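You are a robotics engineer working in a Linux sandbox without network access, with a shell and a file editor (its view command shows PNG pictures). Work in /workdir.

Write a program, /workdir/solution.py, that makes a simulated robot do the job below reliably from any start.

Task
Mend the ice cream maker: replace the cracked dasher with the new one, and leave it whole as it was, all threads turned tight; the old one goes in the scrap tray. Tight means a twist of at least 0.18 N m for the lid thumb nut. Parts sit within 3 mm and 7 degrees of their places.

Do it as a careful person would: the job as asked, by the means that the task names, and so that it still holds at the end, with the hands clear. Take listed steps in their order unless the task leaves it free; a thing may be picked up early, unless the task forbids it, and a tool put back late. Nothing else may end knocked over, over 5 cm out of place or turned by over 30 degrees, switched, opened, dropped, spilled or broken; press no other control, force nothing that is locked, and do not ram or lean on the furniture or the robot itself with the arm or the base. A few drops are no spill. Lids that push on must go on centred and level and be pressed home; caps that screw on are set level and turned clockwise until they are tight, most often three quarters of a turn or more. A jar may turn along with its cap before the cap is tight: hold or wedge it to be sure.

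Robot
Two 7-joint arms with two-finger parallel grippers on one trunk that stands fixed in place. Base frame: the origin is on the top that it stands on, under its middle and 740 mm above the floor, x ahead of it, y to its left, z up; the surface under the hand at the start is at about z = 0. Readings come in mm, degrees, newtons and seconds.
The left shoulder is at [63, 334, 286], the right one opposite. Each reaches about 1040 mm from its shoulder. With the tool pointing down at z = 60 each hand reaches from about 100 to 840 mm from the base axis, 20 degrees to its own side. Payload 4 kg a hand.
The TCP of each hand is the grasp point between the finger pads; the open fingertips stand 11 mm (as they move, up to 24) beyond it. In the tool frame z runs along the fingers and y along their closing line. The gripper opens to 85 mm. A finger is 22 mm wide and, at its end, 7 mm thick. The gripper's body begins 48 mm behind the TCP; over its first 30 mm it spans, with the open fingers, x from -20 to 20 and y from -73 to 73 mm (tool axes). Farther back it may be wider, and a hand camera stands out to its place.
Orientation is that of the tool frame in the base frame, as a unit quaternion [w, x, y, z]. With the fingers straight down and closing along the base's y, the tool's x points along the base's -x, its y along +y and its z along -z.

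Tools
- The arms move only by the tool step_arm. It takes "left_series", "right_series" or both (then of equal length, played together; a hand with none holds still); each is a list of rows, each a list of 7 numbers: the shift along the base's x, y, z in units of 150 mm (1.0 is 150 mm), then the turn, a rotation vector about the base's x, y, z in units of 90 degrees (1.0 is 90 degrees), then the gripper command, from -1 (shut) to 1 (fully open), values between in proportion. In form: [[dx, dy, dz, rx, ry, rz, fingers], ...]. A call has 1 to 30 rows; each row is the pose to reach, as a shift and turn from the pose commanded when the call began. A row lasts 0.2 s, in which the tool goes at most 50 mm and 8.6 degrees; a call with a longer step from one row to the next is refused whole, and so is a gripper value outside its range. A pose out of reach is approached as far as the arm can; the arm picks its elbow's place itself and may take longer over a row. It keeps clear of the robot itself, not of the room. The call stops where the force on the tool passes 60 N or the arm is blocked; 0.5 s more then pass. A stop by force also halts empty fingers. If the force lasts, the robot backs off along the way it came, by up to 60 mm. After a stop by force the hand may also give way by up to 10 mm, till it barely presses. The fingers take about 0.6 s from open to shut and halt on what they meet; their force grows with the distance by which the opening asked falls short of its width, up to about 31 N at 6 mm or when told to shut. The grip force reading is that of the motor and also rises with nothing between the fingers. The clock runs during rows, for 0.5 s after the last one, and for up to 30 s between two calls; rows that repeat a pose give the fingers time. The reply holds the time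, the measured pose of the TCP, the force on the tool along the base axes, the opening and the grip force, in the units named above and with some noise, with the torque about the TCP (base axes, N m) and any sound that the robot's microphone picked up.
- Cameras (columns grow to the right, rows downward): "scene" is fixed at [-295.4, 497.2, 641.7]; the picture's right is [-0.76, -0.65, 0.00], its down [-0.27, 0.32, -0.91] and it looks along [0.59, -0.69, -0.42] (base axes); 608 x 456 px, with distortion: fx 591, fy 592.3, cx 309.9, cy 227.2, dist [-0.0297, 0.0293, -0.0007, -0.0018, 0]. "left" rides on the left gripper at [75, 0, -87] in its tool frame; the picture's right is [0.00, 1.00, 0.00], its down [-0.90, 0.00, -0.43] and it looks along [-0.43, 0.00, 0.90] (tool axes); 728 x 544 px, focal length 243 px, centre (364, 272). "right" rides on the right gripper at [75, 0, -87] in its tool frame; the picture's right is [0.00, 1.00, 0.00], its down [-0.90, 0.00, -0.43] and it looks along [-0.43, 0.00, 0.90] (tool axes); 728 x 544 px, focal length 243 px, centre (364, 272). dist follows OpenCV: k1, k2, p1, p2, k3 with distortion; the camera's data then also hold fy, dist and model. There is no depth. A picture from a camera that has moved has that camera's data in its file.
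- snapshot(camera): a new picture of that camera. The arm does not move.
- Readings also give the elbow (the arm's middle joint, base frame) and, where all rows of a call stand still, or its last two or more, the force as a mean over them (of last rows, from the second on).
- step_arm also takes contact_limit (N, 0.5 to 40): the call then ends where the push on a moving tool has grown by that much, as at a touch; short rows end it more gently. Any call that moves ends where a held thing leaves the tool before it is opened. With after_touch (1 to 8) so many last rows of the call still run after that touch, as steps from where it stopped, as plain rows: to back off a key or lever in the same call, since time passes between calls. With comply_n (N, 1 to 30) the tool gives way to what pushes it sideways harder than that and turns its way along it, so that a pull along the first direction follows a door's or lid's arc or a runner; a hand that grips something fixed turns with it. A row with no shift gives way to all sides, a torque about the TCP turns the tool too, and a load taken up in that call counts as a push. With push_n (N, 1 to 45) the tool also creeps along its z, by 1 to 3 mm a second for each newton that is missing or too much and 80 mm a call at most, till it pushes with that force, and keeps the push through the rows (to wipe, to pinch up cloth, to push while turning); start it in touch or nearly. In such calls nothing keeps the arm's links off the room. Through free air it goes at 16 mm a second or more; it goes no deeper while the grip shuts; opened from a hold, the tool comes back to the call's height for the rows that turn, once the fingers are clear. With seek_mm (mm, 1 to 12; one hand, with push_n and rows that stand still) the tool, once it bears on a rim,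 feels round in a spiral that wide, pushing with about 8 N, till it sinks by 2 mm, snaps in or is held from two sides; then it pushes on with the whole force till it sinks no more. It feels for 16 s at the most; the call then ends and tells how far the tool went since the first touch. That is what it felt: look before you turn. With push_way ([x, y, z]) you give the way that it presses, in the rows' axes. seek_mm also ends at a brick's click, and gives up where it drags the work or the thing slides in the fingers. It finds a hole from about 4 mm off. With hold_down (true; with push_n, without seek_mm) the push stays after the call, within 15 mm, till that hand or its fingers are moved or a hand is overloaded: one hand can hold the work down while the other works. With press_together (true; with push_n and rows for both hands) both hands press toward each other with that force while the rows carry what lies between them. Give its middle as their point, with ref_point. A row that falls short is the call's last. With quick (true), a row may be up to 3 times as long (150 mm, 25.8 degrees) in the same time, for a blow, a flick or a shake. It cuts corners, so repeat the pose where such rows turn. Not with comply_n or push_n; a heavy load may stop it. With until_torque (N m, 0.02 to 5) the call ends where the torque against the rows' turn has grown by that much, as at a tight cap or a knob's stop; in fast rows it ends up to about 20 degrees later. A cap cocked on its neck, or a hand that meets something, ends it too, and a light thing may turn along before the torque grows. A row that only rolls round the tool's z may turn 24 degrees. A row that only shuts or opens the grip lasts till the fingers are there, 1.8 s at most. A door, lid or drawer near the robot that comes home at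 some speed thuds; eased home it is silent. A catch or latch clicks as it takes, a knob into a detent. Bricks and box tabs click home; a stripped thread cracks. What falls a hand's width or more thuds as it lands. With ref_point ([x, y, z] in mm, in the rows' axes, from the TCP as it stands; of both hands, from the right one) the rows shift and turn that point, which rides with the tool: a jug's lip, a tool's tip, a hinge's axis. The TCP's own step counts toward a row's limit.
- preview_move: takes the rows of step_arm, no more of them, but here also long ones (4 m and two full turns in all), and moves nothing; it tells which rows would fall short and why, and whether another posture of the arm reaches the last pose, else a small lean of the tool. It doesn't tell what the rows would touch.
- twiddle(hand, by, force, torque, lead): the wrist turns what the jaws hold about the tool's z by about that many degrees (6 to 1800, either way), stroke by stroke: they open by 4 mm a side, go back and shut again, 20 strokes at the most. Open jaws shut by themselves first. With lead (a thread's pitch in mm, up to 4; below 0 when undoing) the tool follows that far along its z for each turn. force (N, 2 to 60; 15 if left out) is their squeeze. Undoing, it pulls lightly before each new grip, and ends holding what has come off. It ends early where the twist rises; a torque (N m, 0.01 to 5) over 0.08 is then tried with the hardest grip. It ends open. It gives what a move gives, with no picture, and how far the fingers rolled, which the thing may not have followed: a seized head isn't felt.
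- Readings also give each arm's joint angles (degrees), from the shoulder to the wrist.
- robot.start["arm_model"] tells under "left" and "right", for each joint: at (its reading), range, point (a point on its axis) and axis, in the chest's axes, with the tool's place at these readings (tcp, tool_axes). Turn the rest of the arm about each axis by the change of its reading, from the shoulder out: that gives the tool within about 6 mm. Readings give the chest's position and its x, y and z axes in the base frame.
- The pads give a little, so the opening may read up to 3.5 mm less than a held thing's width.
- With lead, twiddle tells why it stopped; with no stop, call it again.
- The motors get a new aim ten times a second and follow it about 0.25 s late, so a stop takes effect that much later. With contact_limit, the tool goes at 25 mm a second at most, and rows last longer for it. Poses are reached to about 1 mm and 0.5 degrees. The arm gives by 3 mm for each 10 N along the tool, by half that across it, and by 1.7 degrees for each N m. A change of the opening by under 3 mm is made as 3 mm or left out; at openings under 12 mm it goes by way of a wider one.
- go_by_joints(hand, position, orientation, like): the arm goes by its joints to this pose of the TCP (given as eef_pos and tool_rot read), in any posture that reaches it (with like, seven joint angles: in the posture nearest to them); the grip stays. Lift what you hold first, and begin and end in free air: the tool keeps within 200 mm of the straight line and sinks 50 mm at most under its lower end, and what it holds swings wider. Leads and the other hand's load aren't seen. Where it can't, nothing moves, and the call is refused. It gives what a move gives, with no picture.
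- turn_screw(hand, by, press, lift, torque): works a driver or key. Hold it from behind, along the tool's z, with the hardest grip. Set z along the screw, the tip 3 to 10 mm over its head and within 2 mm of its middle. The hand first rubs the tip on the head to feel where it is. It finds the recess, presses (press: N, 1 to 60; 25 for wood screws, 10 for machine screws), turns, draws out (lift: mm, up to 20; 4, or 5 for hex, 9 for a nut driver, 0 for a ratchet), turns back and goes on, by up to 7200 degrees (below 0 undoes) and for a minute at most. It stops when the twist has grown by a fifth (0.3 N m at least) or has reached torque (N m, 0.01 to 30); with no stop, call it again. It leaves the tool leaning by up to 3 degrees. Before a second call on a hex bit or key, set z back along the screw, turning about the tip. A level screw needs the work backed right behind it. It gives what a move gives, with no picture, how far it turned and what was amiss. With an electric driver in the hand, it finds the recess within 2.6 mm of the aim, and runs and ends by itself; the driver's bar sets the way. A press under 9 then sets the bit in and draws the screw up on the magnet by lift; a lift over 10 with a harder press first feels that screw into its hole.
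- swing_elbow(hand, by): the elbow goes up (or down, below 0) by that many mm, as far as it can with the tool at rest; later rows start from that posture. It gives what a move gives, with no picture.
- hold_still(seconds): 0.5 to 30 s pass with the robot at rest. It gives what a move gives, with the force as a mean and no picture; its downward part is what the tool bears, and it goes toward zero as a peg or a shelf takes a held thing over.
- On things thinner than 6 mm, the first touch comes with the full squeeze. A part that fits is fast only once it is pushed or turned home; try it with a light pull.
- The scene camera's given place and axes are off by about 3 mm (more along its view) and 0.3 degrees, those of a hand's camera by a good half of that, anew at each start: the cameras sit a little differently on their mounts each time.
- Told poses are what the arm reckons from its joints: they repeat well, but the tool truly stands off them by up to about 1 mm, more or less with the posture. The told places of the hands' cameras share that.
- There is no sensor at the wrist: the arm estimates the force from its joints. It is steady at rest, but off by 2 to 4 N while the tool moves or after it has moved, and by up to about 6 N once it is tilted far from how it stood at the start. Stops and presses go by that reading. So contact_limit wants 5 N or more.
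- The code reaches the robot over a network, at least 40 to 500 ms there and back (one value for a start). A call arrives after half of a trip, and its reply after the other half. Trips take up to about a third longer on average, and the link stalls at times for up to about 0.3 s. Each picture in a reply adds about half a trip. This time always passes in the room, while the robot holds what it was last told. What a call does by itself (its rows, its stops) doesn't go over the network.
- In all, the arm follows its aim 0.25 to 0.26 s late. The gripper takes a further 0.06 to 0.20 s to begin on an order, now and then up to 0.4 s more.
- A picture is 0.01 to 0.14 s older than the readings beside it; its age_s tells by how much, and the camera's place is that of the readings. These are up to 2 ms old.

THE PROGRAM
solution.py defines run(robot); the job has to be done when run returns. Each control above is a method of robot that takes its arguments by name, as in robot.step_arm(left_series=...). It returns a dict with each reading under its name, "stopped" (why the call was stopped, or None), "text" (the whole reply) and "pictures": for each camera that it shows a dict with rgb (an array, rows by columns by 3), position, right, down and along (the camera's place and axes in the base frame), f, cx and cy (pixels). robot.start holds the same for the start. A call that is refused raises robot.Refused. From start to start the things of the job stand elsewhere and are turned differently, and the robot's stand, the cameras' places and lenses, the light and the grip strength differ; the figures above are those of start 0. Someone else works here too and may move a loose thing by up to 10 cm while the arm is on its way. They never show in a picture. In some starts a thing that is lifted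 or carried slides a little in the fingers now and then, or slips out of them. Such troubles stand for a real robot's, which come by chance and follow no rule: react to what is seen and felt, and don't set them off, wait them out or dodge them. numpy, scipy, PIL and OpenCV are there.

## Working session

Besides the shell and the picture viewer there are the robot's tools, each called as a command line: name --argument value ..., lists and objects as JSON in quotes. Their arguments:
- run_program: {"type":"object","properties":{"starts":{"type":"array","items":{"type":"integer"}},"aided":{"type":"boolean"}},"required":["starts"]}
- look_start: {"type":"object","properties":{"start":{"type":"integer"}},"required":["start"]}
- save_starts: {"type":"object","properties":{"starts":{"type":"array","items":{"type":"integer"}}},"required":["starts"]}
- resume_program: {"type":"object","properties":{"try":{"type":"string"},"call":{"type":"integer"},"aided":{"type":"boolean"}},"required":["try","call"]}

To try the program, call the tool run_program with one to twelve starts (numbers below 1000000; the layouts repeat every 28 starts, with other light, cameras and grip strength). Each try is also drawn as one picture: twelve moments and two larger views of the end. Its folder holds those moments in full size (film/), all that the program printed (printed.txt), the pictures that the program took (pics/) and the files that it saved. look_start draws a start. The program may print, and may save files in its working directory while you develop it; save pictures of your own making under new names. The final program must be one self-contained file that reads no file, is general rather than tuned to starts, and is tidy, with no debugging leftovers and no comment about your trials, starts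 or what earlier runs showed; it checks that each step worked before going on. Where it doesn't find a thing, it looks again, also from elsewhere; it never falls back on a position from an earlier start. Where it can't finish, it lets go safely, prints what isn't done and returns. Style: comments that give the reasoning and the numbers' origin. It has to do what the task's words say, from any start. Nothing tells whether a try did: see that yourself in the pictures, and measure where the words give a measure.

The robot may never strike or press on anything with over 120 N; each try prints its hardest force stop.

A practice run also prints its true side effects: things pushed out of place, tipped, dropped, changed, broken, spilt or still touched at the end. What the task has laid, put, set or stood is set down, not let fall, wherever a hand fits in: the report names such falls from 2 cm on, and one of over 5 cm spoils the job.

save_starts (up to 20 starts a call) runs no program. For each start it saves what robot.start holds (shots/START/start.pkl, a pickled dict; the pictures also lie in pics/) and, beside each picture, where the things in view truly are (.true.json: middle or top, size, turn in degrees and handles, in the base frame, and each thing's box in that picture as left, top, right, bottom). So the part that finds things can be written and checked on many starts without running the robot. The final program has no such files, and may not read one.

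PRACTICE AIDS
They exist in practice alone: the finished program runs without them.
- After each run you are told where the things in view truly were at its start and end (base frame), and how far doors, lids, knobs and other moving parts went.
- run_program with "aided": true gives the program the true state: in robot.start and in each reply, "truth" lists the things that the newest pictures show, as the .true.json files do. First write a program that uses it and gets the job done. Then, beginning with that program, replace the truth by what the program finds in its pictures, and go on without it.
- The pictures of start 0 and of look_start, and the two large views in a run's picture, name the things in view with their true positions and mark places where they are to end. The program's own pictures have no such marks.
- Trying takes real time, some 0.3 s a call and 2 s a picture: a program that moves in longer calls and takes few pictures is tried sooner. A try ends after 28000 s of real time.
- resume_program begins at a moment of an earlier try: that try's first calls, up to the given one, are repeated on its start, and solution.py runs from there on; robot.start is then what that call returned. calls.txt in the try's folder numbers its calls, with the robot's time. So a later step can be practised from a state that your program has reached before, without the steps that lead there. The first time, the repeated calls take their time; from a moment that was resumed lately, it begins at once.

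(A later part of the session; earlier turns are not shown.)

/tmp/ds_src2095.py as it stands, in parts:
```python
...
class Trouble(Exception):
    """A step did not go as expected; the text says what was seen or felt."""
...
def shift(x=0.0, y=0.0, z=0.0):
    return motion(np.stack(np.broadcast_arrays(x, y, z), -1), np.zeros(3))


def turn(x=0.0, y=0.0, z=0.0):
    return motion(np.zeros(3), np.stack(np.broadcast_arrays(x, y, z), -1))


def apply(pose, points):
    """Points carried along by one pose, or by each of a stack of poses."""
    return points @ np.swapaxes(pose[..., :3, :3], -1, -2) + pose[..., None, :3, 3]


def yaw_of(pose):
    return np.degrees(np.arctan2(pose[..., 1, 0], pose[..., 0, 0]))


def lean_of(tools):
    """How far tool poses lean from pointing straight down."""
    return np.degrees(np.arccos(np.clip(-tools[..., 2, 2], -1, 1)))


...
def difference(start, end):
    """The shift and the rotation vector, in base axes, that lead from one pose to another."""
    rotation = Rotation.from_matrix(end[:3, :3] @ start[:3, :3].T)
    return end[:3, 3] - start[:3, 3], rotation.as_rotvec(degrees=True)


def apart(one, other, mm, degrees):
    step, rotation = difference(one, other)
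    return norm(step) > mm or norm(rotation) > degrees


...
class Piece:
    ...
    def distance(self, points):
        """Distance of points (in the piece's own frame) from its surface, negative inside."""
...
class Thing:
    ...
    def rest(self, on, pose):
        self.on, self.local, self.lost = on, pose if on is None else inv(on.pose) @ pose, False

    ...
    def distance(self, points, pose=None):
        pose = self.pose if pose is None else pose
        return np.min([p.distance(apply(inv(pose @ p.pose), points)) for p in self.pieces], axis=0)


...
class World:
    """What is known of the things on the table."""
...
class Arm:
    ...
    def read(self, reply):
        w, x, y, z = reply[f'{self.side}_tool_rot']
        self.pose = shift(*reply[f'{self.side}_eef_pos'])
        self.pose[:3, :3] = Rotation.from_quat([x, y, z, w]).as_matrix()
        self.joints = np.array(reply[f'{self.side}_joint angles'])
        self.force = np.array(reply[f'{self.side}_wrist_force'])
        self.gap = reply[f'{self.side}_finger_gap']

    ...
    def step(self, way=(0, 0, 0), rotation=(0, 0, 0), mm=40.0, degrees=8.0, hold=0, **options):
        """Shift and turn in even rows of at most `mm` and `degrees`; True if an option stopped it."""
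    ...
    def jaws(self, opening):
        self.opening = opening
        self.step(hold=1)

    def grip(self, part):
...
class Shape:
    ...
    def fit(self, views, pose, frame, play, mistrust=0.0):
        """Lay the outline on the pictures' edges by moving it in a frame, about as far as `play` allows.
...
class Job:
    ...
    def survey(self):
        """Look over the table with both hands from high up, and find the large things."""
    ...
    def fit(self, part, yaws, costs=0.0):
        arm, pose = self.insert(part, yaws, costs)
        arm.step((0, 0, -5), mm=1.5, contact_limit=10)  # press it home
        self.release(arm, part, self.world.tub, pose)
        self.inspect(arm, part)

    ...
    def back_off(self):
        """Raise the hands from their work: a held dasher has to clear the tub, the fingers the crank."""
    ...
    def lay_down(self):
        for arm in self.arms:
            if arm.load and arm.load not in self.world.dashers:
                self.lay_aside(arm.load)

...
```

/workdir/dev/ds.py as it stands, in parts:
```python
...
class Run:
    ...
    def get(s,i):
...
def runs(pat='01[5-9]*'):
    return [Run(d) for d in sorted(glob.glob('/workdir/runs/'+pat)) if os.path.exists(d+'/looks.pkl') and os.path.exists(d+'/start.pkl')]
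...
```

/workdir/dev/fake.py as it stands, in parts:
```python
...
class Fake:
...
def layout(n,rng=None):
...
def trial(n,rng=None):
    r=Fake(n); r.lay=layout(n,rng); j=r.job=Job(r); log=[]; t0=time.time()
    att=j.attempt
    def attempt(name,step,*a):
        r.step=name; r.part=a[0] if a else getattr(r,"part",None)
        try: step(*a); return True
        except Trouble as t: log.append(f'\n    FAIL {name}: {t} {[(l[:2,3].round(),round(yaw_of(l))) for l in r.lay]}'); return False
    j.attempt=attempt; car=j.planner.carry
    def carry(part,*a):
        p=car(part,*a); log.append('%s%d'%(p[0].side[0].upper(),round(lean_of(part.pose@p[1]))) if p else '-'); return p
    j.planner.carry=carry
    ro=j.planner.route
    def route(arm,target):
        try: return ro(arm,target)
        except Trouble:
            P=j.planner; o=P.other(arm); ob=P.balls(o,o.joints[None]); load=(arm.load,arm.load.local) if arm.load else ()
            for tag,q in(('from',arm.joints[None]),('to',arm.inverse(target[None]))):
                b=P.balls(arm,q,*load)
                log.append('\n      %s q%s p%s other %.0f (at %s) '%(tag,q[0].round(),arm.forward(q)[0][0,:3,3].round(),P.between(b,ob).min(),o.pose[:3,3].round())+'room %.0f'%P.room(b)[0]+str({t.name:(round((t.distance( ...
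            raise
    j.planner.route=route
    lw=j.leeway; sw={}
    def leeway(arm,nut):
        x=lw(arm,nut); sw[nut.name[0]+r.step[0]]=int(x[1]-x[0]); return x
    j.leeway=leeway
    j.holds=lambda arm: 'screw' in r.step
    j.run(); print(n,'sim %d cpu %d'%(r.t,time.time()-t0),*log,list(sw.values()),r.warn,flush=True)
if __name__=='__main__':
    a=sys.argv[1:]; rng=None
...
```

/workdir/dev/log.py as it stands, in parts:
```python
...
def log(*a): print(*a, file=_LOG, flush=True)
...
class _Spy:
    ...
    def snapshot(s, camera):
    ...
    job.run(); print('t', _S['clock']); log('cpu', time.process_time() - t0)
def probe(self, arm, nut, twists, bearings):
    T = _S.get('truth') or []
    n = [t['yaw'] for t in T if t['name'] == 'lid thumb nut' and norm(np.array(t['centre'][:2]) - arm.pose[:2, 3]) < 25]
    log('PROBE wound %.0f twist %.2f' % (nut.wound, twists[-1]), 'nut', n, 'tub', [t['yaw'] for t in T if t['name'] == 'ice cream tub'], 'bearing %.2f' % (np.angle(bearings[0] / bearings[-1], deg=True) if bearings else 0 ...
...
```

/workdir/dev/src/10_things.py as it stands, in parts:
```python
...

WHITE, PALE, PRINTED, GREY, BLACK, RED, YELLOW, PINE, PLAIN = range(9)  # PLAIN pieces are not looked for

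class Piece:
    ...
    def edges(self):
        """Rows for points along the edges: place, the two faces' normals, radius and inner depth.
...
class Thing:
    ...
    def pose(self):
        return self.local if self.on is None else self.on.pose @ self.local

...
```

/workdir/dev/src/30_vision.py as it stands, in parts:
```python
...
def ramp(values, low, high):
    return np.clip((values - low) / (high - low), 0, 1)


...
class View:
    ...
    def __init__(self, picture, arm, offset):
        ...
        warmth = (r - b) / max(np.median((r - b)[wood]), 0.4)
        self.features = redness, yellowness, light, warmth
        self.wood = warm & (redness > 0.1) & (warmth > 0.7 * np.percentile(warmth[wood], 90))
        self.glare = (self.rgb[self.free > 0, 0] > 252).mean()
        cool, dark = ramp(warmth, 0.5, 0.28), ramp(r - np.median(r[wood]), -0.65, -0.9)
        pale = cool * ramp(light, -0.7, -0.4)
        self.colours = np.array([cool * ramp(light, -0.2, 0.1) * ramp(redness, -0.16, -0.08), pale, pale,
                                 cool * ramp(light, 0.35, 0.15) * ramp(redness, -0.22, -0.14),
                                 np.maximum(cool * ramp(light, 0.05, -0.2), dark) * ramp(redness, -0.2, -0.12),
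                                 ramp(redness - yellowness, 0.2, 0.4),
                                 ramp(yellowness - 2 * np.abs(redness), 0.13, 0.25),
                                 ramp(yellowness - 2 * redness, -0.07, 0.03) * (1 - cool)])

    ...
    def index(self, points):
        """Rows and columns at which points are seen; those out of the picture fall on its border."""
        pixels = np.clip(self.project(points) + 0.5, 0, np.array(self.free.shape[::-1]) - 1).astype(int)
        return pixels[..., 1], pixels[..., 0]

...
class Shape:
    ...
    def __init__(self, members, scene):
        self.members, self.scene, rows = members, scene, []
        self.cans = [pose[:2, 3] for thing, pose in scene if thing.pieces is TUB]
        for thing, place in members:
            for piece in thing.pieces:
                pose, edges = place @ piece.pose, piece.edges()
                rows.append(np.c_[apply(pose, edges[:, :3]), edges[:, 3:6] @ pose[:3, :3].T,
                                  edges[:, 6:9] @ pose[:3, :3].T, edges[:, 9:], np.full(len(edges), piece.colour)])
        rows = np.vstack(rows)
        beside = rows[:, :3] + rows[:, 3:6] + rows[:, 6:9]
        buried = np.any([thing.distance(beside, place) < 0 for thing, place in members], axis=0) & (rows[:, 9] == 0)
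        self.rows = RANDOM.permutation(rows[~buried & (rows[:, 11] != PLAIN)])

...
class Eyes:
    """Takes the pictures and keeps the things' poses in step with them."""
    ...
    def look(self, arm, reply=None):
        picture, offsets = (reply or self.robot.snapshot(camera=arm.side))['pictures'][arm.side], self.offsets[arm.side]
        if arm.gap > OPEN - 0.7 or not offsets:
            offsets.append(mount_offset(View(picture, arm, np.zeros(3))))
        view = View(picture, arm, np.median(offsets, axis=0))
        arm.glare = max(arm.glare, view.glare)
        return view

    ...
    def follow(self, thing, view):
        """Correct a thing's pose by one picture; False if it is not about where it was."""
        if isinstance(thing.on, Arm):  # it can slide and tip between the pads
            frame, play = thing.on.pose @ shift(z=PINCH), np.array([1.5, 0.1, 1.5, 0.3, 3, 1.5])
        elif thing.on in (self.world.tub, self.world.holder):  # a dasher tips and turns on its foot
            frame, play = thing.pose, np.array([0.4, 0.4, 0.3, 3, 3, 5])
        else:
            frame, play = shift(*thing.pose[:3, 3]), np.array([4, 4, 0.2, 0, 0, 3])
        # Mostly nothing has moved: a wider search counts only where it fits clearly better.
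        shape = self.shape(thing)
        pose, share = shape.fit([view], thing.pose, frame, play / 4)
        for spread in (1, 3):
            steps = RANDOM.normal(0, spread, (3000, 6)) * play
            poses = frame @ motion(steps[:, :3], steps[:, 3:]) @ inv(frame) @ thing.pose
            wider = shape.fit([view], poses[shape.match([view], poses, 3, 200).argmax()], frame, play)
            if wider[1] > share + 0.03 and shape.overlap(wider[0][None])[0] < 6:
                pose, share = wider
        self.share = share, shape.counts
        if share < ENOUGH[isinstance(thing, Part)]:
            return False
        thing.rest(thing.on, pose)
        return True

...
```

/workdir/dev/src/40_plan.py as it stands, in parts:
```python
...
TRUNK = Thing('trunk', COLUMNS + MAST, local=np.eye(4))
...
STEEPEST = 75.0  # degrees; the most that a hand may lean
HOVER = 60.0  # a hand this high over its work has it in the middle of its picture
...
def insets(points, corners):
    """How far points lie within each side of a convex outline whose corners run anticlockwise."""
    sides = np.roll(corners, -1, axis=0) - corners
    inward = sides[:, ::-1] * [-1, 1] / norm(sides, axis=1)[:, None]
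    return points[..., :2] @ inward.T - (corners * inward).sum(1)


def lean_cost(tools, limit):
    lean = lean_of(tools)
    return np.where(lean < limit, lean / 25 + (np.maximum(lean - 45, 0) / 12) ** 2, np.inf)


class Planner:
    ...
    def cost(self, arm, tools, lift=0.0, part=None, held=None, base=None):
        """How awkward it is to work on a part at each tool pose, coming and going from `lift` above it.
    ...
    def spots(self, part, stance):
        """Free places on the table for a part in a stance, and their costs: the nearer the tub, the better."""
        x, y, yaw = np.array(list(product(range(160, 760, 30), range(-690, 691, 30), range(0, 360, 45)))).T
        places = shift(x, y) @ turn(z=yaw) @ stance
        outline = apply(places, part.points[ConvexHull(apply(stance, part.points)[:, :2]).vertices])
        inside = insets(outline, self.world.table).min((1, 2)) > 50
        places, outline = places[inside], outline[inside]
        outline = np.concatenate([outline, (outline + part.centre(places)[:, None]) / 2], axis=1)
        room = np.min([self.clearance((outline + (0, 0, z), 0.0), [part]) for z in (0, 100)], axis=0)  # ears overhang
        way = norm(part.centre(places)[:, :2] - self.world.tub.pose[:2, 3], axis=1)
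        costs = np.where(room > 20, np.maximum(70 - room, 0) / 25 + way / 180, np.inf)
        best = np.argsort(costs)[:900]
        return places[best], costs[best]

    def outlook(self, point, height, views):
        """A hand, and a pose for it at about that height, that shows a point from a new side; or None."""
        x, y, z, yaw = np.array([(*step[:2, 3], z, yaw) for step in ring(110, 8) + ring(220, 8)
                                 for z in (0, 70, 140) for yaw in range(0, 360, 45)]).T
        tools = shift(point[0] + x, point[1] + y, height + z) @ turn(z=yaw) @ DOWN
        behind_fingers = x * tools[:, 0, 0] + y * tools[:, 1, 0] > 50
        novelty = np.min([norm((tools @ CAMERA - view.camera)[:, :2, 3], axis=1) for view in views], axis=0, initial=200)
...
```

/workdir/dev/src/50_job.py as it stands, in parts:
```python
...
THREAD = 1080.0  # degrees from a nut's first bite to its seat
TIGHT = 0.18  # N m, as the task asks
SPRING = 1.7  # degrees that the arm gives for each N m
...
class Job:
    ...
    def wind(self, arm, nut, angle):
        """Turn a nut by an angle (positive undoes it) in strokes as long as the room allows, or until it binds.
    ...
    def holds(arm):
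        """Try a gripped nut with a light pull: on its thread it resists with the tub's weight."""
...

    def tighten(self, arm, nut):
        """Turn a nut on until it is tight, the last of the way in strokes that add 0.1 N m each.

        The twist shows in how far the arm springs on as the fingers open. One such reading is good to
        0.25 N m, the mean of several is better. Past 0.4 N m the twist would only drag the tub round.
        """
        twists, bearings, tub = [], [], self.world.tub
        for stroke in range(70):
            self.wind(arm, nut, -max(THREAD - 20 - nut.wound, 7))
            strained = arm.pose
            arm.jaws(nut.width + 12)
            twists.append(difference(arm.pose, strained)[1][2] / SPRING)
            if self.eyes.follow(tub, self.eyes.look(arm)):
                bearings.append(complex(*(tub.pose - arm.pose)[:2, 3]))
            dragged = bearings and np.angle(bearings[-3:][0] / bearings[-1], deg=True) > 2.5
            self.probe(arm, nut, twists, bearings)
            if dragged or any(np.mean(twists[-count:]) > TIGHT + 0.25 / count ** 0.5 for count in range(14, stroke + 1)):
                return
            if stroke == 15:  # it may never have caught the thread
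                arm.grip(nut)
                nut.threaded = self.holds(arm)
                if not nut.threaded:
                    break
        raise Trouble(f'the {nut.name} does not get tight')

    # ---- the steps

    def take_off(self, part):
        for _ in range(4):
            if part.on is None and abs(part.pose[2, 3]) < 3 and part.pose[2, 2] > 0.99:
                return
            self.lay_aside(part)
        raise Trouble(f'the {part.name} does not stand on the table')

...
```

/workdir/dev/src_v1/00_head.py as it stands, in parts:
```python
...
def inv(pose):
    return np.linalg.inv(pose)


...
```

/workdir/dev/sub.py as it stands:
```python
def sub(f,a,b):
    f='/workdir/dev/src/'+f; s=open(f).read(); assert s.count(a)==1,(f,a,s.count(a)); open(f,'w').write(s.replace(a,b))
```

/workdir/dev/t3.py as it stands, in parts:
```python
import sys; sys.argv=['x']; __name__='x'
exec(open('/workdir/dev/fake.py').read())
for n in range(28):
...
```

```bash
cd /workdir/dev; cat > t11.py <<'E'
exec(open('/workdir/dev/ds.py').read())
out=[]
for r in runs('037*')+runs('033*')[:6]:
    for i,l in enumerate(r.looks):
        if 'nut' not in l['step'] or 'search' in l['where'] or 'tighten' in l['where']: continue
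        w,v,a=r.get(i); E=Eyes(None,w); t=[p for p in w.parts if p.name in l['step']][0]
        P=t.pose.copy(); E.follow(t,v); out.append((E.share[0],r.name,i,'held' if a.load else getattr(t.on,'name','table'),t.pose[:3,3].copy()))
pickle.dump(out,open(sys.argv[1],'wb'))
for k in('held','tub','table'): s=sorted(o[:3] for o in out if o[3]==k); print(k,len(s),np.percentile([x[0] for x in s],[5,25,50]),[(round(x[0],2),x[1][-2:],x[2]) for x in s[:7]])
E
OMP_NUM_THREADS=1 python3 t11.py /tmp/n0.pkl & sleep 4; python3 - <<'E'
from sub import sub
sub('10_things.py','''WHITE, PALE, PRINTED, GREY, BLACK, RED, YELLOW, PINE, PLAIN = range(9)  # PLAIN pieces are not looked for''',
'''# GLOSSY is the top of something black, which can mirror the lamp; PLAIN pieces are not looked for.
WHITE, PALE, PRINTED, GREY, BLACK, GLOSSY, RED, YELLOW, PINE, PLAIN = range(10)''')
sub('30_vision.py','''                                 np.maximum(cool * ramp(light, 0.05, -0.2), dark) * ramp(redness, -0.2, -0.12),
''','''                                 np.maximum(cool * ramp(light, 0.05, -0.2), dark) * ramp(redness, -0.2, -0.12),
                                 np.maximum(cool, dark) * ramp(redness, -0.2, -0.12),
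''')
sub('30_vision.py','''                rows.append(np.c_[apply(pose, edges[:, :3]), edges[:, 3:6] @ pose[:3, :3].T,
                                  edges[:, 6:9] @ pose[:3, :3].T, edges[:, 9:], np.full(len(edges), piece.colour)])
''','''                colours = np.where((piece.colour == BLACK) & (edges[:, 8] > 0), GLOSSY, piece.colour)
                rows.append(np.c_[apply(pose, edges[:, :3]), edges[:, 3:6] @ pose[:3, :3].T,
                                  edges[:, 6:9] @ pose[:3, :3].T, edges[:, 9:], colours])
''')
E
OMP_NUM_THREADS=1 python3 t11.py /tmp/n1.pkl > /tmp/n1.txt; wait; echo; cat /tmp/n1.txt; python3 -c "
import pickle,numpy as np
a,b=[pickle.load(open('/tmp/n%d.pkl'%k,'rb')) for k in(0,1)]
d=sorted([(round(float(np.linalg.norm(x[4]-y[4])),2),x[1][-2:],x[2],x[3]) for x,y in zip(a,b)])[::-1]; print(d[:12],d[len(d)//2])"
```

```text
held 91 [0.7  0.77 0.81] [(np.float64(0.66), '64', 29), (np.float64(0.66), '60', 6), (np.float64(0.68), '82', 41), (np.float64(0.7), '82', 48), (np.float64(0.7), '82', 30), (np.float64(0.7), '82', 44), (np.float64(0.7), '82', 34)]
tub 28 [0.81 0.83 0.84] [(np.float64(0.77), '64', 10), (np.float64(0.81), '57', 5), (np.float64(0.81), '77', 19), (np.float64(0.82), '79', 5), (np.float64(0.83), '59', 8), (np.float64(0.83), '59', 5), (np.float64(0.83), '62', 8)]
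table 79 [0.73 0.82 0.84] [(np.float64(0.07), '82', 57), (np.float64(0.45), '76', 54), (np.float64(0.46), '76', 60), (np.float64(0.49), '76', 66), (np.float64(0.75), '82', 65), (np.float64(0.77), '75', 23), (np.float64(0.78), '76', 72)]

held 91 [0.71 0.77 0.81] [(np.float64(0.66), '64', 29), (np.float64(0.7), '82', 48), (np.float64(0.7), '82', 44), (np.float64(0.7), '82', 33), (np.float64(0.71), '82', 55), (np.float64(0.72), '82', 51), (np.float64(0.72), '60', 6)]
tub 28 [0.8  0.83 0.84] [(np.float64(0.77), '64', 10), (np.float64(0.8), '77', 19), (np.float64(0.8), '75', 8), (np.float64(0.81), '79', 5), (np.float64(0.82), '59', 8), (np.float64(0.83), '64', 5), (np.float64(0.83), '59', 5)]
table 79 [0.77 0.82 0.84] [(np.float64(0.07), '82', 57), (np.float64(0.75), '82', 65), (np.float64(0.77), '75', 23), (np.float64(0.77), '76', 54), (np.float64(0.77), '76', 60), (np.float64(0.78), '76', 66), (np.float64(0.79), '82', 56)]
[(2.67, '81', 48, 'held'), (2.24, '82', 55, 'held'), (1.93, '81', 5, 'tub'), (1.84, '60', 6, 'held'), (1.41, '76', 20, 'tub'), (1.37, '79', 24, 'held'), (1.32, '80', 25, 'held'), (1.15, '57', 5, 'tub'), (0.92, '82', 33, 'held'), (0.89, '76', 54, 'table'), (0.73, '64', 26, 'held'), (0.72, '82', 51, 'held')] (0.0, '81', 7, 'table')
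```

```bash
cd /workdir/runs; for s in 78:first 80:first 76:second; do awk "/==== screw the ${s#*:}/,/tighten/" 037_start${s%:*}/log.txt | awk '/bring<insert/,0' | grep -v 'swing<\|move<insert\| insert<screw\|LOOK\|wind\|follow tub True 0.[0-9]* moved .*xx' | cut -c1-150 | sed 's/ q \[.*\]//; s/follow .* thumb//;s/feel<insert<screw_on//' | head -24; echo; done
```

```text
       nut True 0.83 moved [ 0.2  0.  -0. ] [ 0.  -0.1  0. ] true-est [-0.1  0.6  0.3] yaw -91/-166.4 tilt 0/0.2
      follow tub True 0.88 moved [ 0.1 -0.1 -0. ] [0. 0. 0.] true-est [-0.1  1.7  0.5] yaw -126/-126.3 tilt 0/0.0
216 465.5 l  [ 141.1 -193.5  162.5] [   0.     0.  -166.6] f [1.1 2.1 2.3] tz 0.04 gap 26.8 TOUCH
217 466.8 l  [ 141.  -193.4  162.5] [   0.1   -0.  -166.6] f [1.4 2.2 1.8] tz 0.04 gap 26.8 TOUCH
       nut True 0.83 moved [0. 0. 0.] [ 0.  -0.1  0. ] true-est [-0.1  0.2  0.9] yaw -91/-166.4 tilt 0/0.3
221 470.3 l  [ 141.2 -193.6  162.6] [   0.1   -0.  -166.6] f [0.2 2.3 2.4] tz -0.01 gap 26.8 TOUCH
222 471.5 l  [ 141.1 -193.5  162.5] [   0.1   -0.  -166.6] f [0.8 1.9 2.3] tz -0.03 gap 26.8 TOUCH
       nut True 0.83 moved [0. 0. 0.] [ 0.  -0.1  0. ] true-est [-0.2  0.4  0.9] yaw -91/-166.4 tilt 0/0.4
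226 475.2 l  [ 139.9 -193.7  163. ] [   0.     0.  -166.6] f [1.  1.9 1.2] tz 0.01 gap 26.8 TOUCH
227 476.4 l  [ 140.4 -193.6  162.8] [  -0.    -0.3 -166.3] f [1.4 1.8 1. ] tz 0.0 gap 26.8 TOUCH
       nut True 0.81 moved [0. 0. 0.] [ 0.  -0.1  0. ] true-est [-0.4  0.4  0.6] yaw -91/-166.4 tilt 0/0.1
231 480.0 l  [ 141.1 -194.2  163. ] [  -0.1   -0.5 -166.4] f [0.3 2.  2.8] tz 0.08 gap 26.8 TOUCH
232 481.3 l  [ 141.1 -194.1  162.9] [  -0.1   -0.5 -166.4] f [0.8 2.1 2.2] tz 0.05 gap 26.8 TOUCH
       nut True 0.83 moved [0. 0. 0.] [ 0.  -0.1  0. ] true-est [-0.1  0.4  0.7] yaw -91/-166.4 tilt 0/0.2
236 485.0 l  [ 142.1 -194.8  163.6] [  -0.1   -0.5 -166.4] f [-0.4  1.7  2.3] tz 0.06 gap 26.8 TOU
237 486.3 l  [ 142.  -194.9  163.6] [   0.1   -0.4 -166.4] f [0.3 2.2 2.1] tz 0.06 gap 26.8 TOUCH
       nut True 0.83 moved [0. 0. 0.] [ 0.  -0.1  0. ] true-est [-0.2  0.2  0.6] yaw -91/-166.4 tilt 0/0.3
241 489.9 l  [ 141.8 -193.3  162.6] [  -0.1   -0.5 -166.4] f [1.  2.1 2.4] tz 0.11 gap 26.8 TOUCH
242 491.2 l  [ 141.7 -193.1  162.5] [  -0.1   -0.5 -166.4] f [-0.2  0.8  2.4] tz 0.09 gap 26.8 TOU
       nut True 0.80 moved [-0. -0.  0.] [ 0. -0.  0.] true-est [ 0.1 -0.1  0.8] yaw -91/-166.4 tilt 0/0.3
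246 494.6 l  [ 141.5 -192.7  161.8] [  -0.1   -0.5 -166.4] f [1.  1.7 4.3] tz 0.14 gap 26.8 TOUCH
247 495.9 l  [ 141.6 -192.7  161.8] [   0.1   -0.4 -166.4] f [0.8 2.3 0.7] tz 0.08 gap 26.8 TOUCH
       nut True 0.83 moved [0. 0. 0.] [ 0.  -0.1  0. ] true-est [-0.4  0.3  0.9] yaw -91/-166.4 tilt 0/0.3
251 499.4 l  [ 140.6 -193.   161.8] [  -0.    -0.3 -166.4] f [2.8 1.9 2.1] tz 0.01 gap 26.8 TOUCH

       nut True 0.76 moved [-0.3 -0.1  0.3] [-0.2  0.4 -0. ] true-est [-0.7  0.1  1. ] yaw -21/-155.7 tilt 0/0.6
      follow tub True 0.85 moved [ 0.4 -0.5 -0. ] [ 0.   0.  -0.2] true-est [-0.6  1.4  0. ] yaw -136/-136.1 tilt 0/0.0
212 472.4 l  [ 168.9 -238.6  162.2] [  -0.1   -9.6 -156.2] f [0.7 2.3 1. ] tz 0.26 gap 26.8 TOUCH
213 473.9 l  [ 168.9 -238.6  162.2] [  -0.1   -9.6 -156.2] f [0.7 2.2 0.8] tz 0.27 gap 26.8 TOUCH
       nut True 0.76 moved [-0.1 -0.1  0.1] [-0.1  0.3  0. ] true-est [-0.2 -0.3  0.4] yaw -21/-156.3 tilt 0/0.4
217 477.8 l  [ 169.1 -238.5  162. ] [  -0.2   -9.1 -156.1] f [-0.4  1.1  1.3] tz 0.07 gap 26.8 TOU
218 479.2 l  [ 169.1 -238.5  161.9] [  -0.2   -9.1 -156.1] f [0.3 0.3 1.1] tz 0.07 gap 26.8 TOUCH
       nut True 0.78 moved [-0. -0.  0.] [-0.1  0.3  0. ] true-est [-0.3  0.1 -0.4] yaw -21/-156.2 tilt 1/0.3
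222 483.3 l  [ 168.4 -238.9  162.4] [  -0.2   -9.1 -156.1] f [-0.5  1.4  2.1] tz 0.15 gap 26.8 TOU
223 484.7 l  [ 168.4 -238.9  162.4] [  -0.2   -9.1 -156.1] f [-0.8  1.4  1.7] tz 0.15 gap 26.8 TOU
       nut True 0.78 moved [-0. -0. -0.] [-0.1  0.2  0. ] true-est [-0.6  0.2  0.2] yaw -21/-156.2 tilt 1/0.5
227 488.9 l  [ 168.6 -239.5  163.1] [   0.2   -8.5 -156.2] f [ 1.4  1.1 -0.6] tz 0.15 gap 26.8 TOU
228 490.4 l  [ 168.5 -239.5  163.1] [   0.2   -8.5 -156.2] f [0.5 0.7 0. ] tz 0.16 gap 26.8 TOUCH
       nut True 0.80 moved [-1.6 -0.6 -1.2] [-0.8  1.9 -0.4] true-est [1.1 0.4 1. ] yaw -21/-156.6 tilt 1/2.0
232 494.9 l  [ 170.  -239.3  163.7] [   0.2   -6.3 -155.7] f [1.9 1.7 1.3] tz 0.18 gap 26.8 TOUCH
233 496.2 l  [ 170.  -239.3  163.7] [   0.2   -6.3 -155.7] f [1.6 1.5 1.1] tz 0.2 gap 26.8 TOUCH
       nut True 0.80 moved [ 0.  -0.   0.1] [-0.1  0.3 -0. ] true-est [1.4 1.1 1.4] yaw -21/-156.2 tilt 4/0.3
237 500.4 l  [ 170.1 -238.3  163.5] [   0.2   -6.3 -155.8] f [-0.2  2.2  0.7] tz 0.1 gap 26.8 TOUC
238 501.8 l  [ 170.  -238.4  163.5] [   0.3   -6.3 -155.8] f [-0.4  1.6  1.2] tz 0.08 gap 26.8 TOU
       nut True 0.81 moved [0.  0.  0.1] [-0.1  0.2 -0. ] true-est [0.8 1.  1.3] yaw -21/-156.2 tilt 4/0.5
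242 506.8 l  [ 168.5 -237.8  152.4] [   0.2   -6.1 -155.8] f [-1.9  1.2  7. ] tz 0.12 gap 26.8
243 508.7 l jaws<screw_on<step2 [ 168.5 -237.8  152.4] [   0.2   -6.1 -155.8] f [0.1 1.3 1.4] tz 0.15 gap 40.0
244 509.6 l move<screw_on<step2 [ 167.2 -239.5  153.1] [   0.     0.1 -155.8] f [-0.8  0.9 -0.3] tz 0.08 gap 40.0 q [  81   44    4   70   -3   66 -10

       nut True 0.81 moved [-0.8 -0.1  0.7] [-0.   0.3  0. ] true-est [1.1 0.5 1.7] yaw -37/5.8 tilt 0/0.3
      follow tub True 0.86 moved [-0.2 -0.7 -0. ] [ 0.   0.  -0.4] true-est [-1.   0.6  0. ] yaw 146/145.6 tilt 0/0.0
364 843.4 r  [595.  -38.  160.4] [  -0.2    0.4 -174.5] f [-0.2  0.  -0.2] tz 0.05 gap 27.4 TOUCH
365 844.8 r  [595.  -38.  160.4] [  -0.2    0.4 -174.5] f [-0.9 -0.4  0.2] tz 0.05 gap 27.4 TOUCH
       nut True 0.82 moved [-0.1 -0.   0.2] [-0.  0.  0.] true-est [0.6 0.1 1.8] yaw -38/5.5 tilt 0/0.2
369 848.9 r  [595.  -37.7 160.4] [  -0.2    0.4 -174.5] f [-0.4  0.5  1.2] tz -0.02 gap 27.4 TOUCH
370 850.4 r  [594.9 -37.8 160.3] [  -0.2    0.4 -174.5] f [-1.1 -0.2  0.4] tz -0.02 gap 27.4 TOUCH
       nut True 0.82 moved [2.7 0.1 2.4] [ 0.2 -4.6 -0.2] true-est [-1.3 -0.1 -1.3] yaw -38/5.3 tilt 0/4.5
!!!! TROUBLE the second thumb nut stops 11 mm off its seat
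373 856.8 r feel<back_off<attempt [595.6 -38.6 270.2] [  -0.2    0.5 -174.5] f [-1.   1.3 -2.2] tz -0.05 gap 27.4
       nut True 0.80 moved [-0.1  0.  -0.1] [0.  0.1 0. ] true-est [-1.4 -0.1 -0.3] yaw -57/-14.2 tilt 4/0.1
      follow tub True 0.84 moved [ 0.3  0.5 -0. ] [0.  0.  0.1] true-est [-1.3  0.1  0. ] yaw 146/145.7 tilt 0/0.0
378 864.3 r  [595.2 -38.2 150.8] [ -0.3  -4.  166.1] f [ 0.5 -0.9  2.1] tz 0.02 gap 27.4 TOUCH
379 866.1 r jaws<screw_on<step2 [594.9 -37.8 150.6] [ -0.3  -4.1 166.1] f [ 0.1 -0.1  0.8] tz 0.04 gap 40.0
380 867.0 r move<screw_on<step2 [594.9 -37.6 153.5] [  0.   -0.1 165.9] f [-0.9  1.6 -0.3] tz -0.09 gap 39.6
```

```bash
cd /workdir/dev; python3 - <<'E'
from sub import sub
sub('30_vision.py','if wider[1] > share + 0.03 and','if wider[1] > share + 0.06 and')
s=open('src/50_job.py').read()
a=s.index('    def tighten('); b=s.index('    # ---- the steps')
s=s[:a]+'''    def tighten(self, arm, nut):
        """Turn a nut on until it is tight, the last of the way in short strokes.

        The twist shows in how far the arm springs on as the fingers open. One reading may be far off,
        so eight strokes have to show it: by then the pads slip on the nut, which the thread can bear.
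        Should the tub turn along instead, which takes 0.45 N m, the nut is tight as well.
        """
        tub, before, firm = self.world.tub, self.world.tub.pose, 0
        for stroke in range(90):
            self.wind(arm, nut, -max(THREAD - 20 - nut.wound, 7))
            strained = arm.pose
            arm.jaws(nut.width + 12)
            twist = difference(arm.pose, strained)[1][2] / SPRING
            self.probe(arm, nut, twist)
            if twist > TIGHT:
                firm += 1
                if firm == 8 or self.eyes.follow(tub, self.eyes.look(arm)) and apart(before, tub.pose, 9, 6):
                    return
            if stroke == 15 and firm < 3:  # it may never have caught the thread
                arm.grip(nut)
                nut.threaded = self.holds(arm)
                if not nut.threaded:
                    break
        raise Trouble(f'the {nut.name} does not get tight')

'''+s[b:]
open('src/50_job.py','w').write(s)
sub('50_job.py','TIGHT = 0.18  # N m, as the task asks','TIGHT = 0.25  # N m: the 0.18 asked for, and a margin')
sub('40_plan.py','''        best = np.argsort(costs)[:900]
        return places[best], costs[best]
''','''        best = np.argsort(costs)[:900]
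        places, costs = places[best], costs[best]
        if stance[2, 2] < 0.99:  # what is laid on its side has to be taken anew by a hand that can stand it up
            grips = np.concatenate([grasp.tools for grasp in part.grasps])
            grips = grips[np.argsort(lean_cost(stance @ grips, STEEPEST) + lean_cost(grips, part.lean + 30))[:4]]
            onward = [self.cost(arm, places @ grip, HOVER, part) for grip in grips for arm in self.arms]
            costs = costs + np.minimum(np.min(onward, axis=0), 20)
        return places, costs
''')
s=open('log.py').read(); s=s[:s.index('def probe')]+'''def probe(self, arm, nut, twist):
    self.robot.snapshot(camera=arm.side); T = _S.get('truth') or []
    n = [t['yaw'] for t in T if t['name'] == 'lid thumb nut' and norm(np.array(t['centre'][:2]) - arm.pose[:2, 3]) < 25]
    log('PROBE wound %.0f twist %.2f' % (nut.wound, twist), 'nut', n, 'tub', [t['yaw'] for t in T if t['name'] == 'ice cream tub'], 'bearing 0')
Job.probe = probe
'''
open('log.py','w').write(s)
E
cat > t12.py <<'E'
exec(open('/workdir/dev/ds.py').read())
w=World()
for part in (w.crank,w.nuts[0],w.new):
  for stance in part.stances:
    grips = np.concatenate([grasp.tools for grasp in part.grasps]); c=lean_cost(stance @ grips, STEEPEST) + lean_cost(grips, part.lean + 30); o=np.argsort(c)[:4]
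    print(part.name,stance[2,2].round(2),c[o],lean_of(stance@grips[o]),lean_of(grips[o]))
E
python3 t12.py
```

```text
crank 1.0 [0. 0. 0. 0.] [0. 0. 0. 0.] [0. 0. 0. 0.]
crank 0.0 [3.77 3.77 3.77 3.77] [50. 50. 50. 50.] [40. 40. 40. 40.]
crank 0.95 [0.72 0.72 0.72 0.72] [8. 8. 8. 8.] [10. 10. 10. 10.]
crank -0.93 [inf inf inf inf] [159. 149. 139. 129.] [ 0. 10. 20. 30.]
crank 0.0 [3.77 3.77 3.77 3.77] [50. 50. 40. 40.] [40. 40. 50. 50.]
crank 0.0 [3.77 3.77 3.77 3.77] [50. 50. 40. 40.] [40. 40. 50. 50.]
first thumb nut 1.0 [0. 0. 0. 0.] [0. 0. 0. 0.] [0. 0. 0. 0.]
first thumb nut 0.0 [3.77 3.77 4.71 4.71] [50.   50.   56.17 56.17] [40. 40. 40. 40.]
first thumb nut -1.0 [inf inf inf inf] [180. 170. 160. 150.] [ 0. 10. 20. 30.]
new dasher 0.0 [3.77 3.77 3.77 3.77] [50. 50. 50. 50.] [40. 40. 40. 40.]
new dasher 0.0 [3.77 3.77 3.77 3.77] [50. 50. 50. 50.] [40. 40. 40. 40.]
```

```bash
cd /workdir/dev; python3 - <<'E'
from sub import sub
sub('40_plan.py','lean_cost(grips, part.lean + 30)','lean_cost(grips, STEEPEST)')
s=open('fake.py').read()
s=s.replace("    j.holds=lambda arm: 'screw' in r.step\n","    j.holds=lambda arm: 'screw' in r.step\n    j.tighten=lambda arm,nut: (j.wind(arm,nut,-1060),j.wind(arm,nut,-7),arm.jaws(40))\n")
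open('fake.py','w').write(s)
E
cat > fakedrop.py <<'E'
"""parts lying about after a fall: can the planner get them to their places?"""
src=open('/workdir/dev/fake.py').read(); exec(src[:src.index("if __name__")])
def drop(n,rng):
    r=Fake(n); r.lay=layout(n); j=r.job=Job(r); w=j.world; r.step='x'; j.survey(); out=[]
    j.tighten=lambda arm,nut: setattr(nut,'wound',1100); j.search_lost=lambda: None
    for p in w.parts: p.rest(None,shift(3000,3000)); p.threaded=False
    for part,step in((w.nuts[0],j.screw_on),(w.crank,j.crown),(w.new,j.stand),(w.old,j.scrap),(w.lid,lambda l:j.fit(l,[0]))):
        for rep in range(2):
            k=rng.integers(len(part.stances))
            while True:
                c=w.tub.pose[:2,3]+rng.normal(0,170,2); P=shift(*c)@turn(z=rng.uniform(0,360))@part.stances[k]; pts=apply(P,part.points)
                if insets(pts,w.table).min()>10 and c[0]>60 and min(t.distance(pts).min() for t in w.bases+[TRUNK])>3 and (inv(w.leaflet.pose)@P)[1,3]<60: break
            if part is w.crank: w.new.rest(w.tub,w.tub.pose@w.new.seat)
            part.rest(None,P); part.threaded=False; r.part=part; cnt=[0]; tr=[]
            la=Job.lay_aside
            def lay(p): cnt[0]+=1; la(j,p)
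            j.lay_aside=lay; ok=False
            for again in range(4):
                j.planner.doubt=.5*max(again-1,0)
                try:
                    if again: j.back_off()
                    if again%2: j.lay_down()
                    step(part); ok=True; break
                except Trouble as t: tr.append(str(t)[:32])
            near=min(w.bases+[TRUNK],key=lambda t:t.distance(pts).min())
            out.append('%s%d:%d'%(part.name[:4],k,cnt[0])+('' if not tr else '\n     %s %s at %s yaw %.0f, %s %.0f %s\n    '%('ok' if ok else 'FAIL',part.name,P[:2,3].round(),yaw_of(P@inv(part.stances[k])),near.name,near.distance(pts).min(),sorted(set(tr)))))
            for a in j.arms: a.load=None
            j.back_off()
            for p in w.parts: p.rest(None,shift(3000,3000)); p.threaded=False
    print(n,*out,r.warn,flush=True)
for n in map(int,sys.argv[2:]): drop(n,np.random.default_rng([int(sys.argv[1]),n]))
E
export OMP_NUM_THREADS=1; nproc; (timeout 560 python3 fakedrop.py 1 $(seq 0 2 27) > /tmp/a.txt 2>&1 & sleep 1; timeout 560 python3 fakedrop.py 1 $(seq 1 2 27) > /tmp/b.txt 2>&1; wait); cat /tmp/a.txt /tmp/b.txt | cut -c1-200
```

```text
1
0 firs1:2 firs1:1 cran1:1 cran2:0 new 0:1 new 0:1 crac0:4
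     FAIL cracked dasher at [349. -13.] yaw -77, tub 25 ['neither hand can lay the cracked']
     crac1:0 lid0:2
     FAIL lid at [398. -48.] yaw 59, scrap tray 6 ['the new dasher no longer stands ']
     lid0:2
     FAIL lid at [204.  15.] yaw 38, tub 39 ['the new dasher no longer stands ']
     []
2 firs1:1 firs1:2 cran1:0 cran5:1 new 1:0 new 1:4
     FAIL new dasher at [478. 296.] yaw 168, scrap tray 14 ['neither hand can lay the new das']
     crac0:0 crac1:0 lid0:2
     FAIL lid at [ 570. -600.] yaw 154, leaflet 83 ['the new dasher no longer stands ']
     lid0:2
     FAIL lid at [168. 131.] yaw -123, scrap tray 16 ['the new dasher no longer stands ']
     []
4 firs1:1 firs1:4
     FAIL first thumb nut at [ 194. -333.] yaw -97, tub 23 ['neither hand can lay the first t']
     cran3:2 cran0:0 new 0:0 new 0:0 crac0:0 crac0:0 lid0:2
     FAIL lid at [409. -85.] yaw 119, leaflet 26 ['the new dasher no longer stands ']
     lid0:3
     FAIL lid at [ 226. -390.] yaw 139, tub 5 ['the new dasher no longer stands ']
     ['LIMIT x left j[4]', 'LIMIT x left j[]', 'LIMIT x left j[4 6]']
6 firs2:11
     ok first thumb nut at [ 190. -370.] yaw -39, dasher holder 8 ['neither hand can bring the first']
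     firs0:0 cran3:1 cran1:3
     FAIL crank at [229.  -8.] yaw 116, scrap tray 73 ['the left arm has no free way']
     new 0:0 new 0:0 crac0:0 crac0:4
     FAIL cracked dasher at [161.  41.] yaw 83, scrap tray 21 ['neither hand can lay the cracked']
     lid0:2
     FAIL lid at [212. -25.] yaw 61, scrap tray 10 ['the new dasher no longer stands ']
     lid0:2
     FAIL lid at [ 122. -115.] yaw 62, tub 21 ['the new dasher no longer stands ']
     []
8 firs0:0 firs1:4
     FAIL first thumb nut at [516.  38.] yaw 32, leaflet 31 ['neither hand can lay the first t']
     cran5:2 cran3:5
     FAIL crank at [ 478. -349.] yaw 32, leaflet 47 ['the left arm has no free way']
     new 1:0 new 1:4
     FAIL new dasher at [ 396. -350.] yaw 105, dasher holder 19 ['neither hand can lay the new das']
     crac0:0 crac1:0 lid0:2
     FAIL lid at [  95. -160.] yaw 40, trunk 46 ['the new dasher no longer stands ']
     lid0:2
     FAIL lid at [ 446. -425.] yaw 138, leaflet 31 ['the new dasher no longer stands ']
     []
10 firs0:0 firs2:12
     ok first thumb nut at [413.   0.] yaw -27, scrap tray 54 ['neither hand can bring the first']
     cran1:4
     FAIL crank at [514. -90.] yaw -69, tub 25 ['neither hand can lay the crank a']
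     cran4:1 new 1:4
     FAIL new dasher at [ 561. -288.] yaw 100, tub 24 ['neither hand can lay the new das']
     new 1:1 crac1:0 crac1:0 lid0:2
     FAIL lid at [ 301. -251.] yaw 117, tub 20 ['the new dasher no longer stands ']
     lid0:2
     FAIL lid at [ 395. -345.] yaw -88, dasher holder 3 ['the new dasher no longer stands ']
     []
12 firs2:4
     FAIL first thumb nut at [ 184. -284.] yaw -166, tub 13 ['neither hand can lay the first t']
     firs2:4
     FAIL first thumb nut at [ 376. -262.] yaw -88, tub 15 ['neither hand can lay the first t']
     cran2:1 cran5:2 new 0:9
     ok new dasher at [ 379. -540.] yaw -93, dasher holder 48 ['neither hand can bring the new d']
     new 1:0 crac1:0 crac0:0 lid0:2
     FAIL lid at [ 335. -556.] yaw -126, dasher holder 83 ['the new dasher no longer stands ']
     lid0:2
     FAIL lid at [ 571. -698.] yaw 5, leaflet 205 ['the new dasher no longer stands ']
     []
14 firs2:3 firs1:4
     FAIL first thumb nut at [340.  12.] yaw -48, scrap tray 43 ['neither hand can lay the first t']
     cran0:0 cran5:2 new 1:0 new 0:0 crac0:0 crac0:0 lid0:2
     FAIL lid at [241. -54.] yaw -83, tub 16 ['the new dasher no longer stands ']
     lid0:2
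     FAIL lid at [ 227. -219.] yaw -46, tub 9 ['the new dasher no longer stands ']
     []
16 firs1:1 firs0:0 cran4:4
     FAIL crank at [ 158. -211.] yaw -113, tub 26 ['neither hand can lay the crank a']
     cran0:0 new 1:4
     FAIL new dasher at [225. -21.] yaw 84, trunk 10 ['neither hand can lay the new das']
     new 1:0 crac1:4
     FAIL cracked dasher at [177. -38.] yaw 118, tub 5 ['neither hand can lay the cracked']
     crac1:4
     FAIL cracked dasher at [ 163. -116.] yaw 25, tub 4 ['neither hand can lay the cracked']
     lid0:2
     FAIL lid at [172.  18.] yaw 23, trunk 6 ['the new dasher no longer stands ']
     lid0:2
     FAIL lid at [273.  21.] yaw 0, leaflet 9 ['the new dasher no longer stands ']
     []
18 firs1:1 firs0:1 cran4:2 cran0:0 new 0:0 new 0:1
     FAIL new dasher at [ 121. -107.] yaw 17, tub 40 ['the left arm has no free way']
     crac1:0 crac0:0 lid0:2
     FAIL lid at [ 475. -120.] yaw 35, leaflet 5 ['the new dasher no longer stands ']
     lid0:2
     FAIL lid at [191. -16.] yaw 135, trunk 51 ['the new dasher no longer stands ']
     []
20 firs1:2 firs1:1 cran0:0 cran1:1 new 0:0 new 0:1 crac1:4
     FAIL cracked dasher at [883. 398.] yaw -172, scrap tray 135 ['neither hand can lay the cracked']
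     crac0:0 lid0:2
     FAIL lid at [357.  45.] yaw -90, dasher holder 19 ['the new dasher no longer stands ']
     lid0:2
     FAIL lid at [426. 164.] yaw 137, tub 7 ['the new dasher no longer stands ']
     ['LIMIT x right j[4]', 'LIMIT x right j[]']
22 firs0:4
     FAIL first thumb nut at [ 133. -187.] yaw -140, tub 4 ['neither hand can lay the first t']
     firs0:0 cran4:1 cran2:0 new 1:1 new 1:1 crac0:0 crac0:0 lid0:2
     FAIL lid at [512.  71.] yaw 102, leaflet 13 ['the new dasher no longer stands ']
     lid0:2
     FAIL lid at [ 245. -261.] yaw 21, tub 9 ['the new dasher no longer stands ']
     []
24 firs0:0 firs0:0 cran2:0 cran5:1 new 0:1 new 1:1 crac0:0 crac1:0 lid0:2
     FAIL lid at [ 195. -354.] yaw -130, trunk 13 ['the new dasher no longer stands ']
     lid0:2
     FAIL lid at [ 364. -274.] yaw -77, dasher holder 8 ['the new dasher no longer stands ']
     []
26 firs2:4
     ok first thumb nut at [397.  17.] yaw 67, leaflet 26 ['neither hand can bring the first']
     firs0:0 cran4:3
     ok crank at [187.  47.] yaw -176, trunk 74 ['the right arm has no free way']
     cran1:2 new 1:1 new 0:0
     ok new dasher at [164.  17.] yaw -171, trunk 52 ['the right arm has no free way']
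     crac1:0 crac0:0 lid0:2
     FAIL lid at [ 478. -321.] yaw 6, leaflet 45 ['the new dasher no longer stands ']
     lid0:2
     FAIL lid at [ 127. -200.] yaw 110, trunk 26 ['the new dasher no longer stands ']
     []
1 firs1:2 firs0:0 cran4:1 cran1:4
     FAIL crank at [ 480. -404.] yaw 162, leaflet 15 ['neither hand can lay the crank a']
     new 0:1 new 0:1 crac1:0 crac1:0 lid0:2
     FAIL lid at [  96. -139.] yaw -88, trunk 18 ['the new dasher no longer stands ']
     lid0:4
     FAIL lid at [125. -63.] yaw -74, trunk 5 ['neither hand can lay the lid asi']
     []
3 firs1:1 firs0:0 cran1:1 cran3:2 new 1:0 new 1:1
     FAIL new dasher at [ 135. -201.] yaw 16, trunk 37 ['the left arm has no free way']
     crac0:4
     FAIL cracked dasher at [125. 109.] yaw 1, trunk 19 ['neither hand can lay the cracked']
     crac1:0 lid0:2
     FAIL lid at [ 398. -527.] yaw -156, dasher holder 87 ['the new dasher no longer stands ']
     lid0:2
     FAIL lid at [225. -75.] yaw -174, tub 11 ['the new dasher no longer stands ']
     []
5 firs2:2 firs1:1 cran2:0 cran3:2 new 1:11
     ok new dasher at [  61. -100.] yaw -116, tub 22 ['neither hand can bring the new d']
     new 0:0 crac1:4
     FAIL cracked dasher at [ 131. -162.] yaw -180, trunk 14 ['neither hand can lay the cracked']
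     crac1:0 lid0:2
     FAIL lid at [ 102. -166.] yaw -120, trunk 17 ['the new dasher no longer stands ']
     lid0:2
     FAIL lid at [ 107. -188.] yaw -68, trunk 29 ['the new dasher no longer stands ']
     []
7 firs2:2 firs1:1 cran3:4
     FAIL crank at [545. 122.] yaw 29, scrap tray 44 ['neither hand can lay the crank a']
     cran1:1 new 1:0 new 1:1 crac0:0 crac0:0 lid0:2
     FAIL lid at [129. 200.] yaw 56, trunk 23 ['the new dasher no longer stands ']
     lid0:2
     FAIL lid at [562. 293.] yaw -7, tub 43 ['the new dasher no longer stands ']
     []
9 firs0:0 firs2:16
     FAIL first thumb nut at [333.  46.] yaw -40, tub 38 ['neither hand can bring the first']
     cran4:2 cran4:4
     FAIL crank at [243.  95.] yaw -62, tub 53 ['neither hand can lay the crank a']
     new 0:0 new 1:1 crac1:4
     FAIL cracked dasher at [146. -46.] yaw -59, tub 8 ['neither hand can lay the cracked']
     crac1:0 lid0:2
     FAIL lid at [ 300. -263.] yaw 25, tub 40 ['the new dasher no longer stands ']
     lid0:2
     FAIL lid at [ 120. -136.] yaw -12, trunk 35 ['the new dasher no longer stands ']
     []
11 firs2:2 firs0:1 cran2:0 cran3:1 new 1:11
     ok new dasher at [ 570. -692.] yaw -96, leaflet 252 ['neither hand can bring the new d']
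     new 1:9
     ok new dasher at [ 369. -653.] yaw -25, tub 53 ['neither hand can bring the new d']
     crac1:0 crac0:4
     FAIL cracked dasher at [ 607. -421.] yaw 41, leaflet 8 ['neither hand can lay the cracked']
     lid0:2
     FAIL lid at [ 526. -617.] yaw 2, tub 124 ['the new dasher no longer stands ']
     lid0:2
     FAIL lid at [175. -62.] yaw -115, scrap tray 12 ['the new dasher no longer stands ']
     []
13 firs0:0 firs2:2 cran2:0 cran2:1 new 0:0
     ok new dasher at [ 398. -205.] yaw -14, tub 69 ['the right arm has no free way']
     new 0:0 crac0:0 crac0:0 lid0:2
     FAIL lid at [ 264. -558.] yaw 8, dasher holder 60 ['the new dasher no longer stands ']
     lid0:2
     FAIL lid at [ 98. 118.] yaw -13, trunk 13 ['the new dasher no longer stands ']
     []
15 firs0:0 firs2:11
     ok first thumb nut at [144. -96.] yaw -122, tub 40 ['neither hand can bring the first']
     cran2:0 cran3:2 new 1:0 new 1:4
     FAIL new dasher at [369. -42.] yaw -174, tub 24 ['neither hand can lay the new das']
     crac1:0 crac1:4
     FAIL cracked dasher at [432. -64.] yaw 136, tub 3 ['neither hand can lay the cracked']
     lid0:2
     FAIL lid at [ 211. -456.] yaw 83, dasher holder 70 ['the new dasher no longer stands ']
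     lid0:2
     FAIL lid at [120. 199.] yaw 10, trunk 20 ['the new dasher no longer stands ']
     []
17 firs2:2 firs2:15
     ok first thumb nut at [328. -32.] yaw -17, tub 51 ['neither hand can bring the first']
     cran4:2 cran2:0 new 0:1 new 1:1 crac1:0 crac1:0 lid0:2
     FAIL lid at [ 140. -137.] yaw -45, tub 22 ['the new dasher no longer stands ']
     lid0:2
     FAIL lid at [ 149. -162.] yaw 60, tub 19 ['the new dasher no longer stands ']
     []
19 firs0:0 firs1:1 cran0:0 cran5:1 new 0:0 new 0:0 crac1:0 crac1:0 lid0:2
     FAIL lid at [ 521. -482.] yaw 128, leaflet 41 ['the new dasher no longer stands ']
     lid0:2
     FAIL lid at [ 478. -259.] yaw 89, leaflet 8 ['the new dasher no longer stands ']
     []
```

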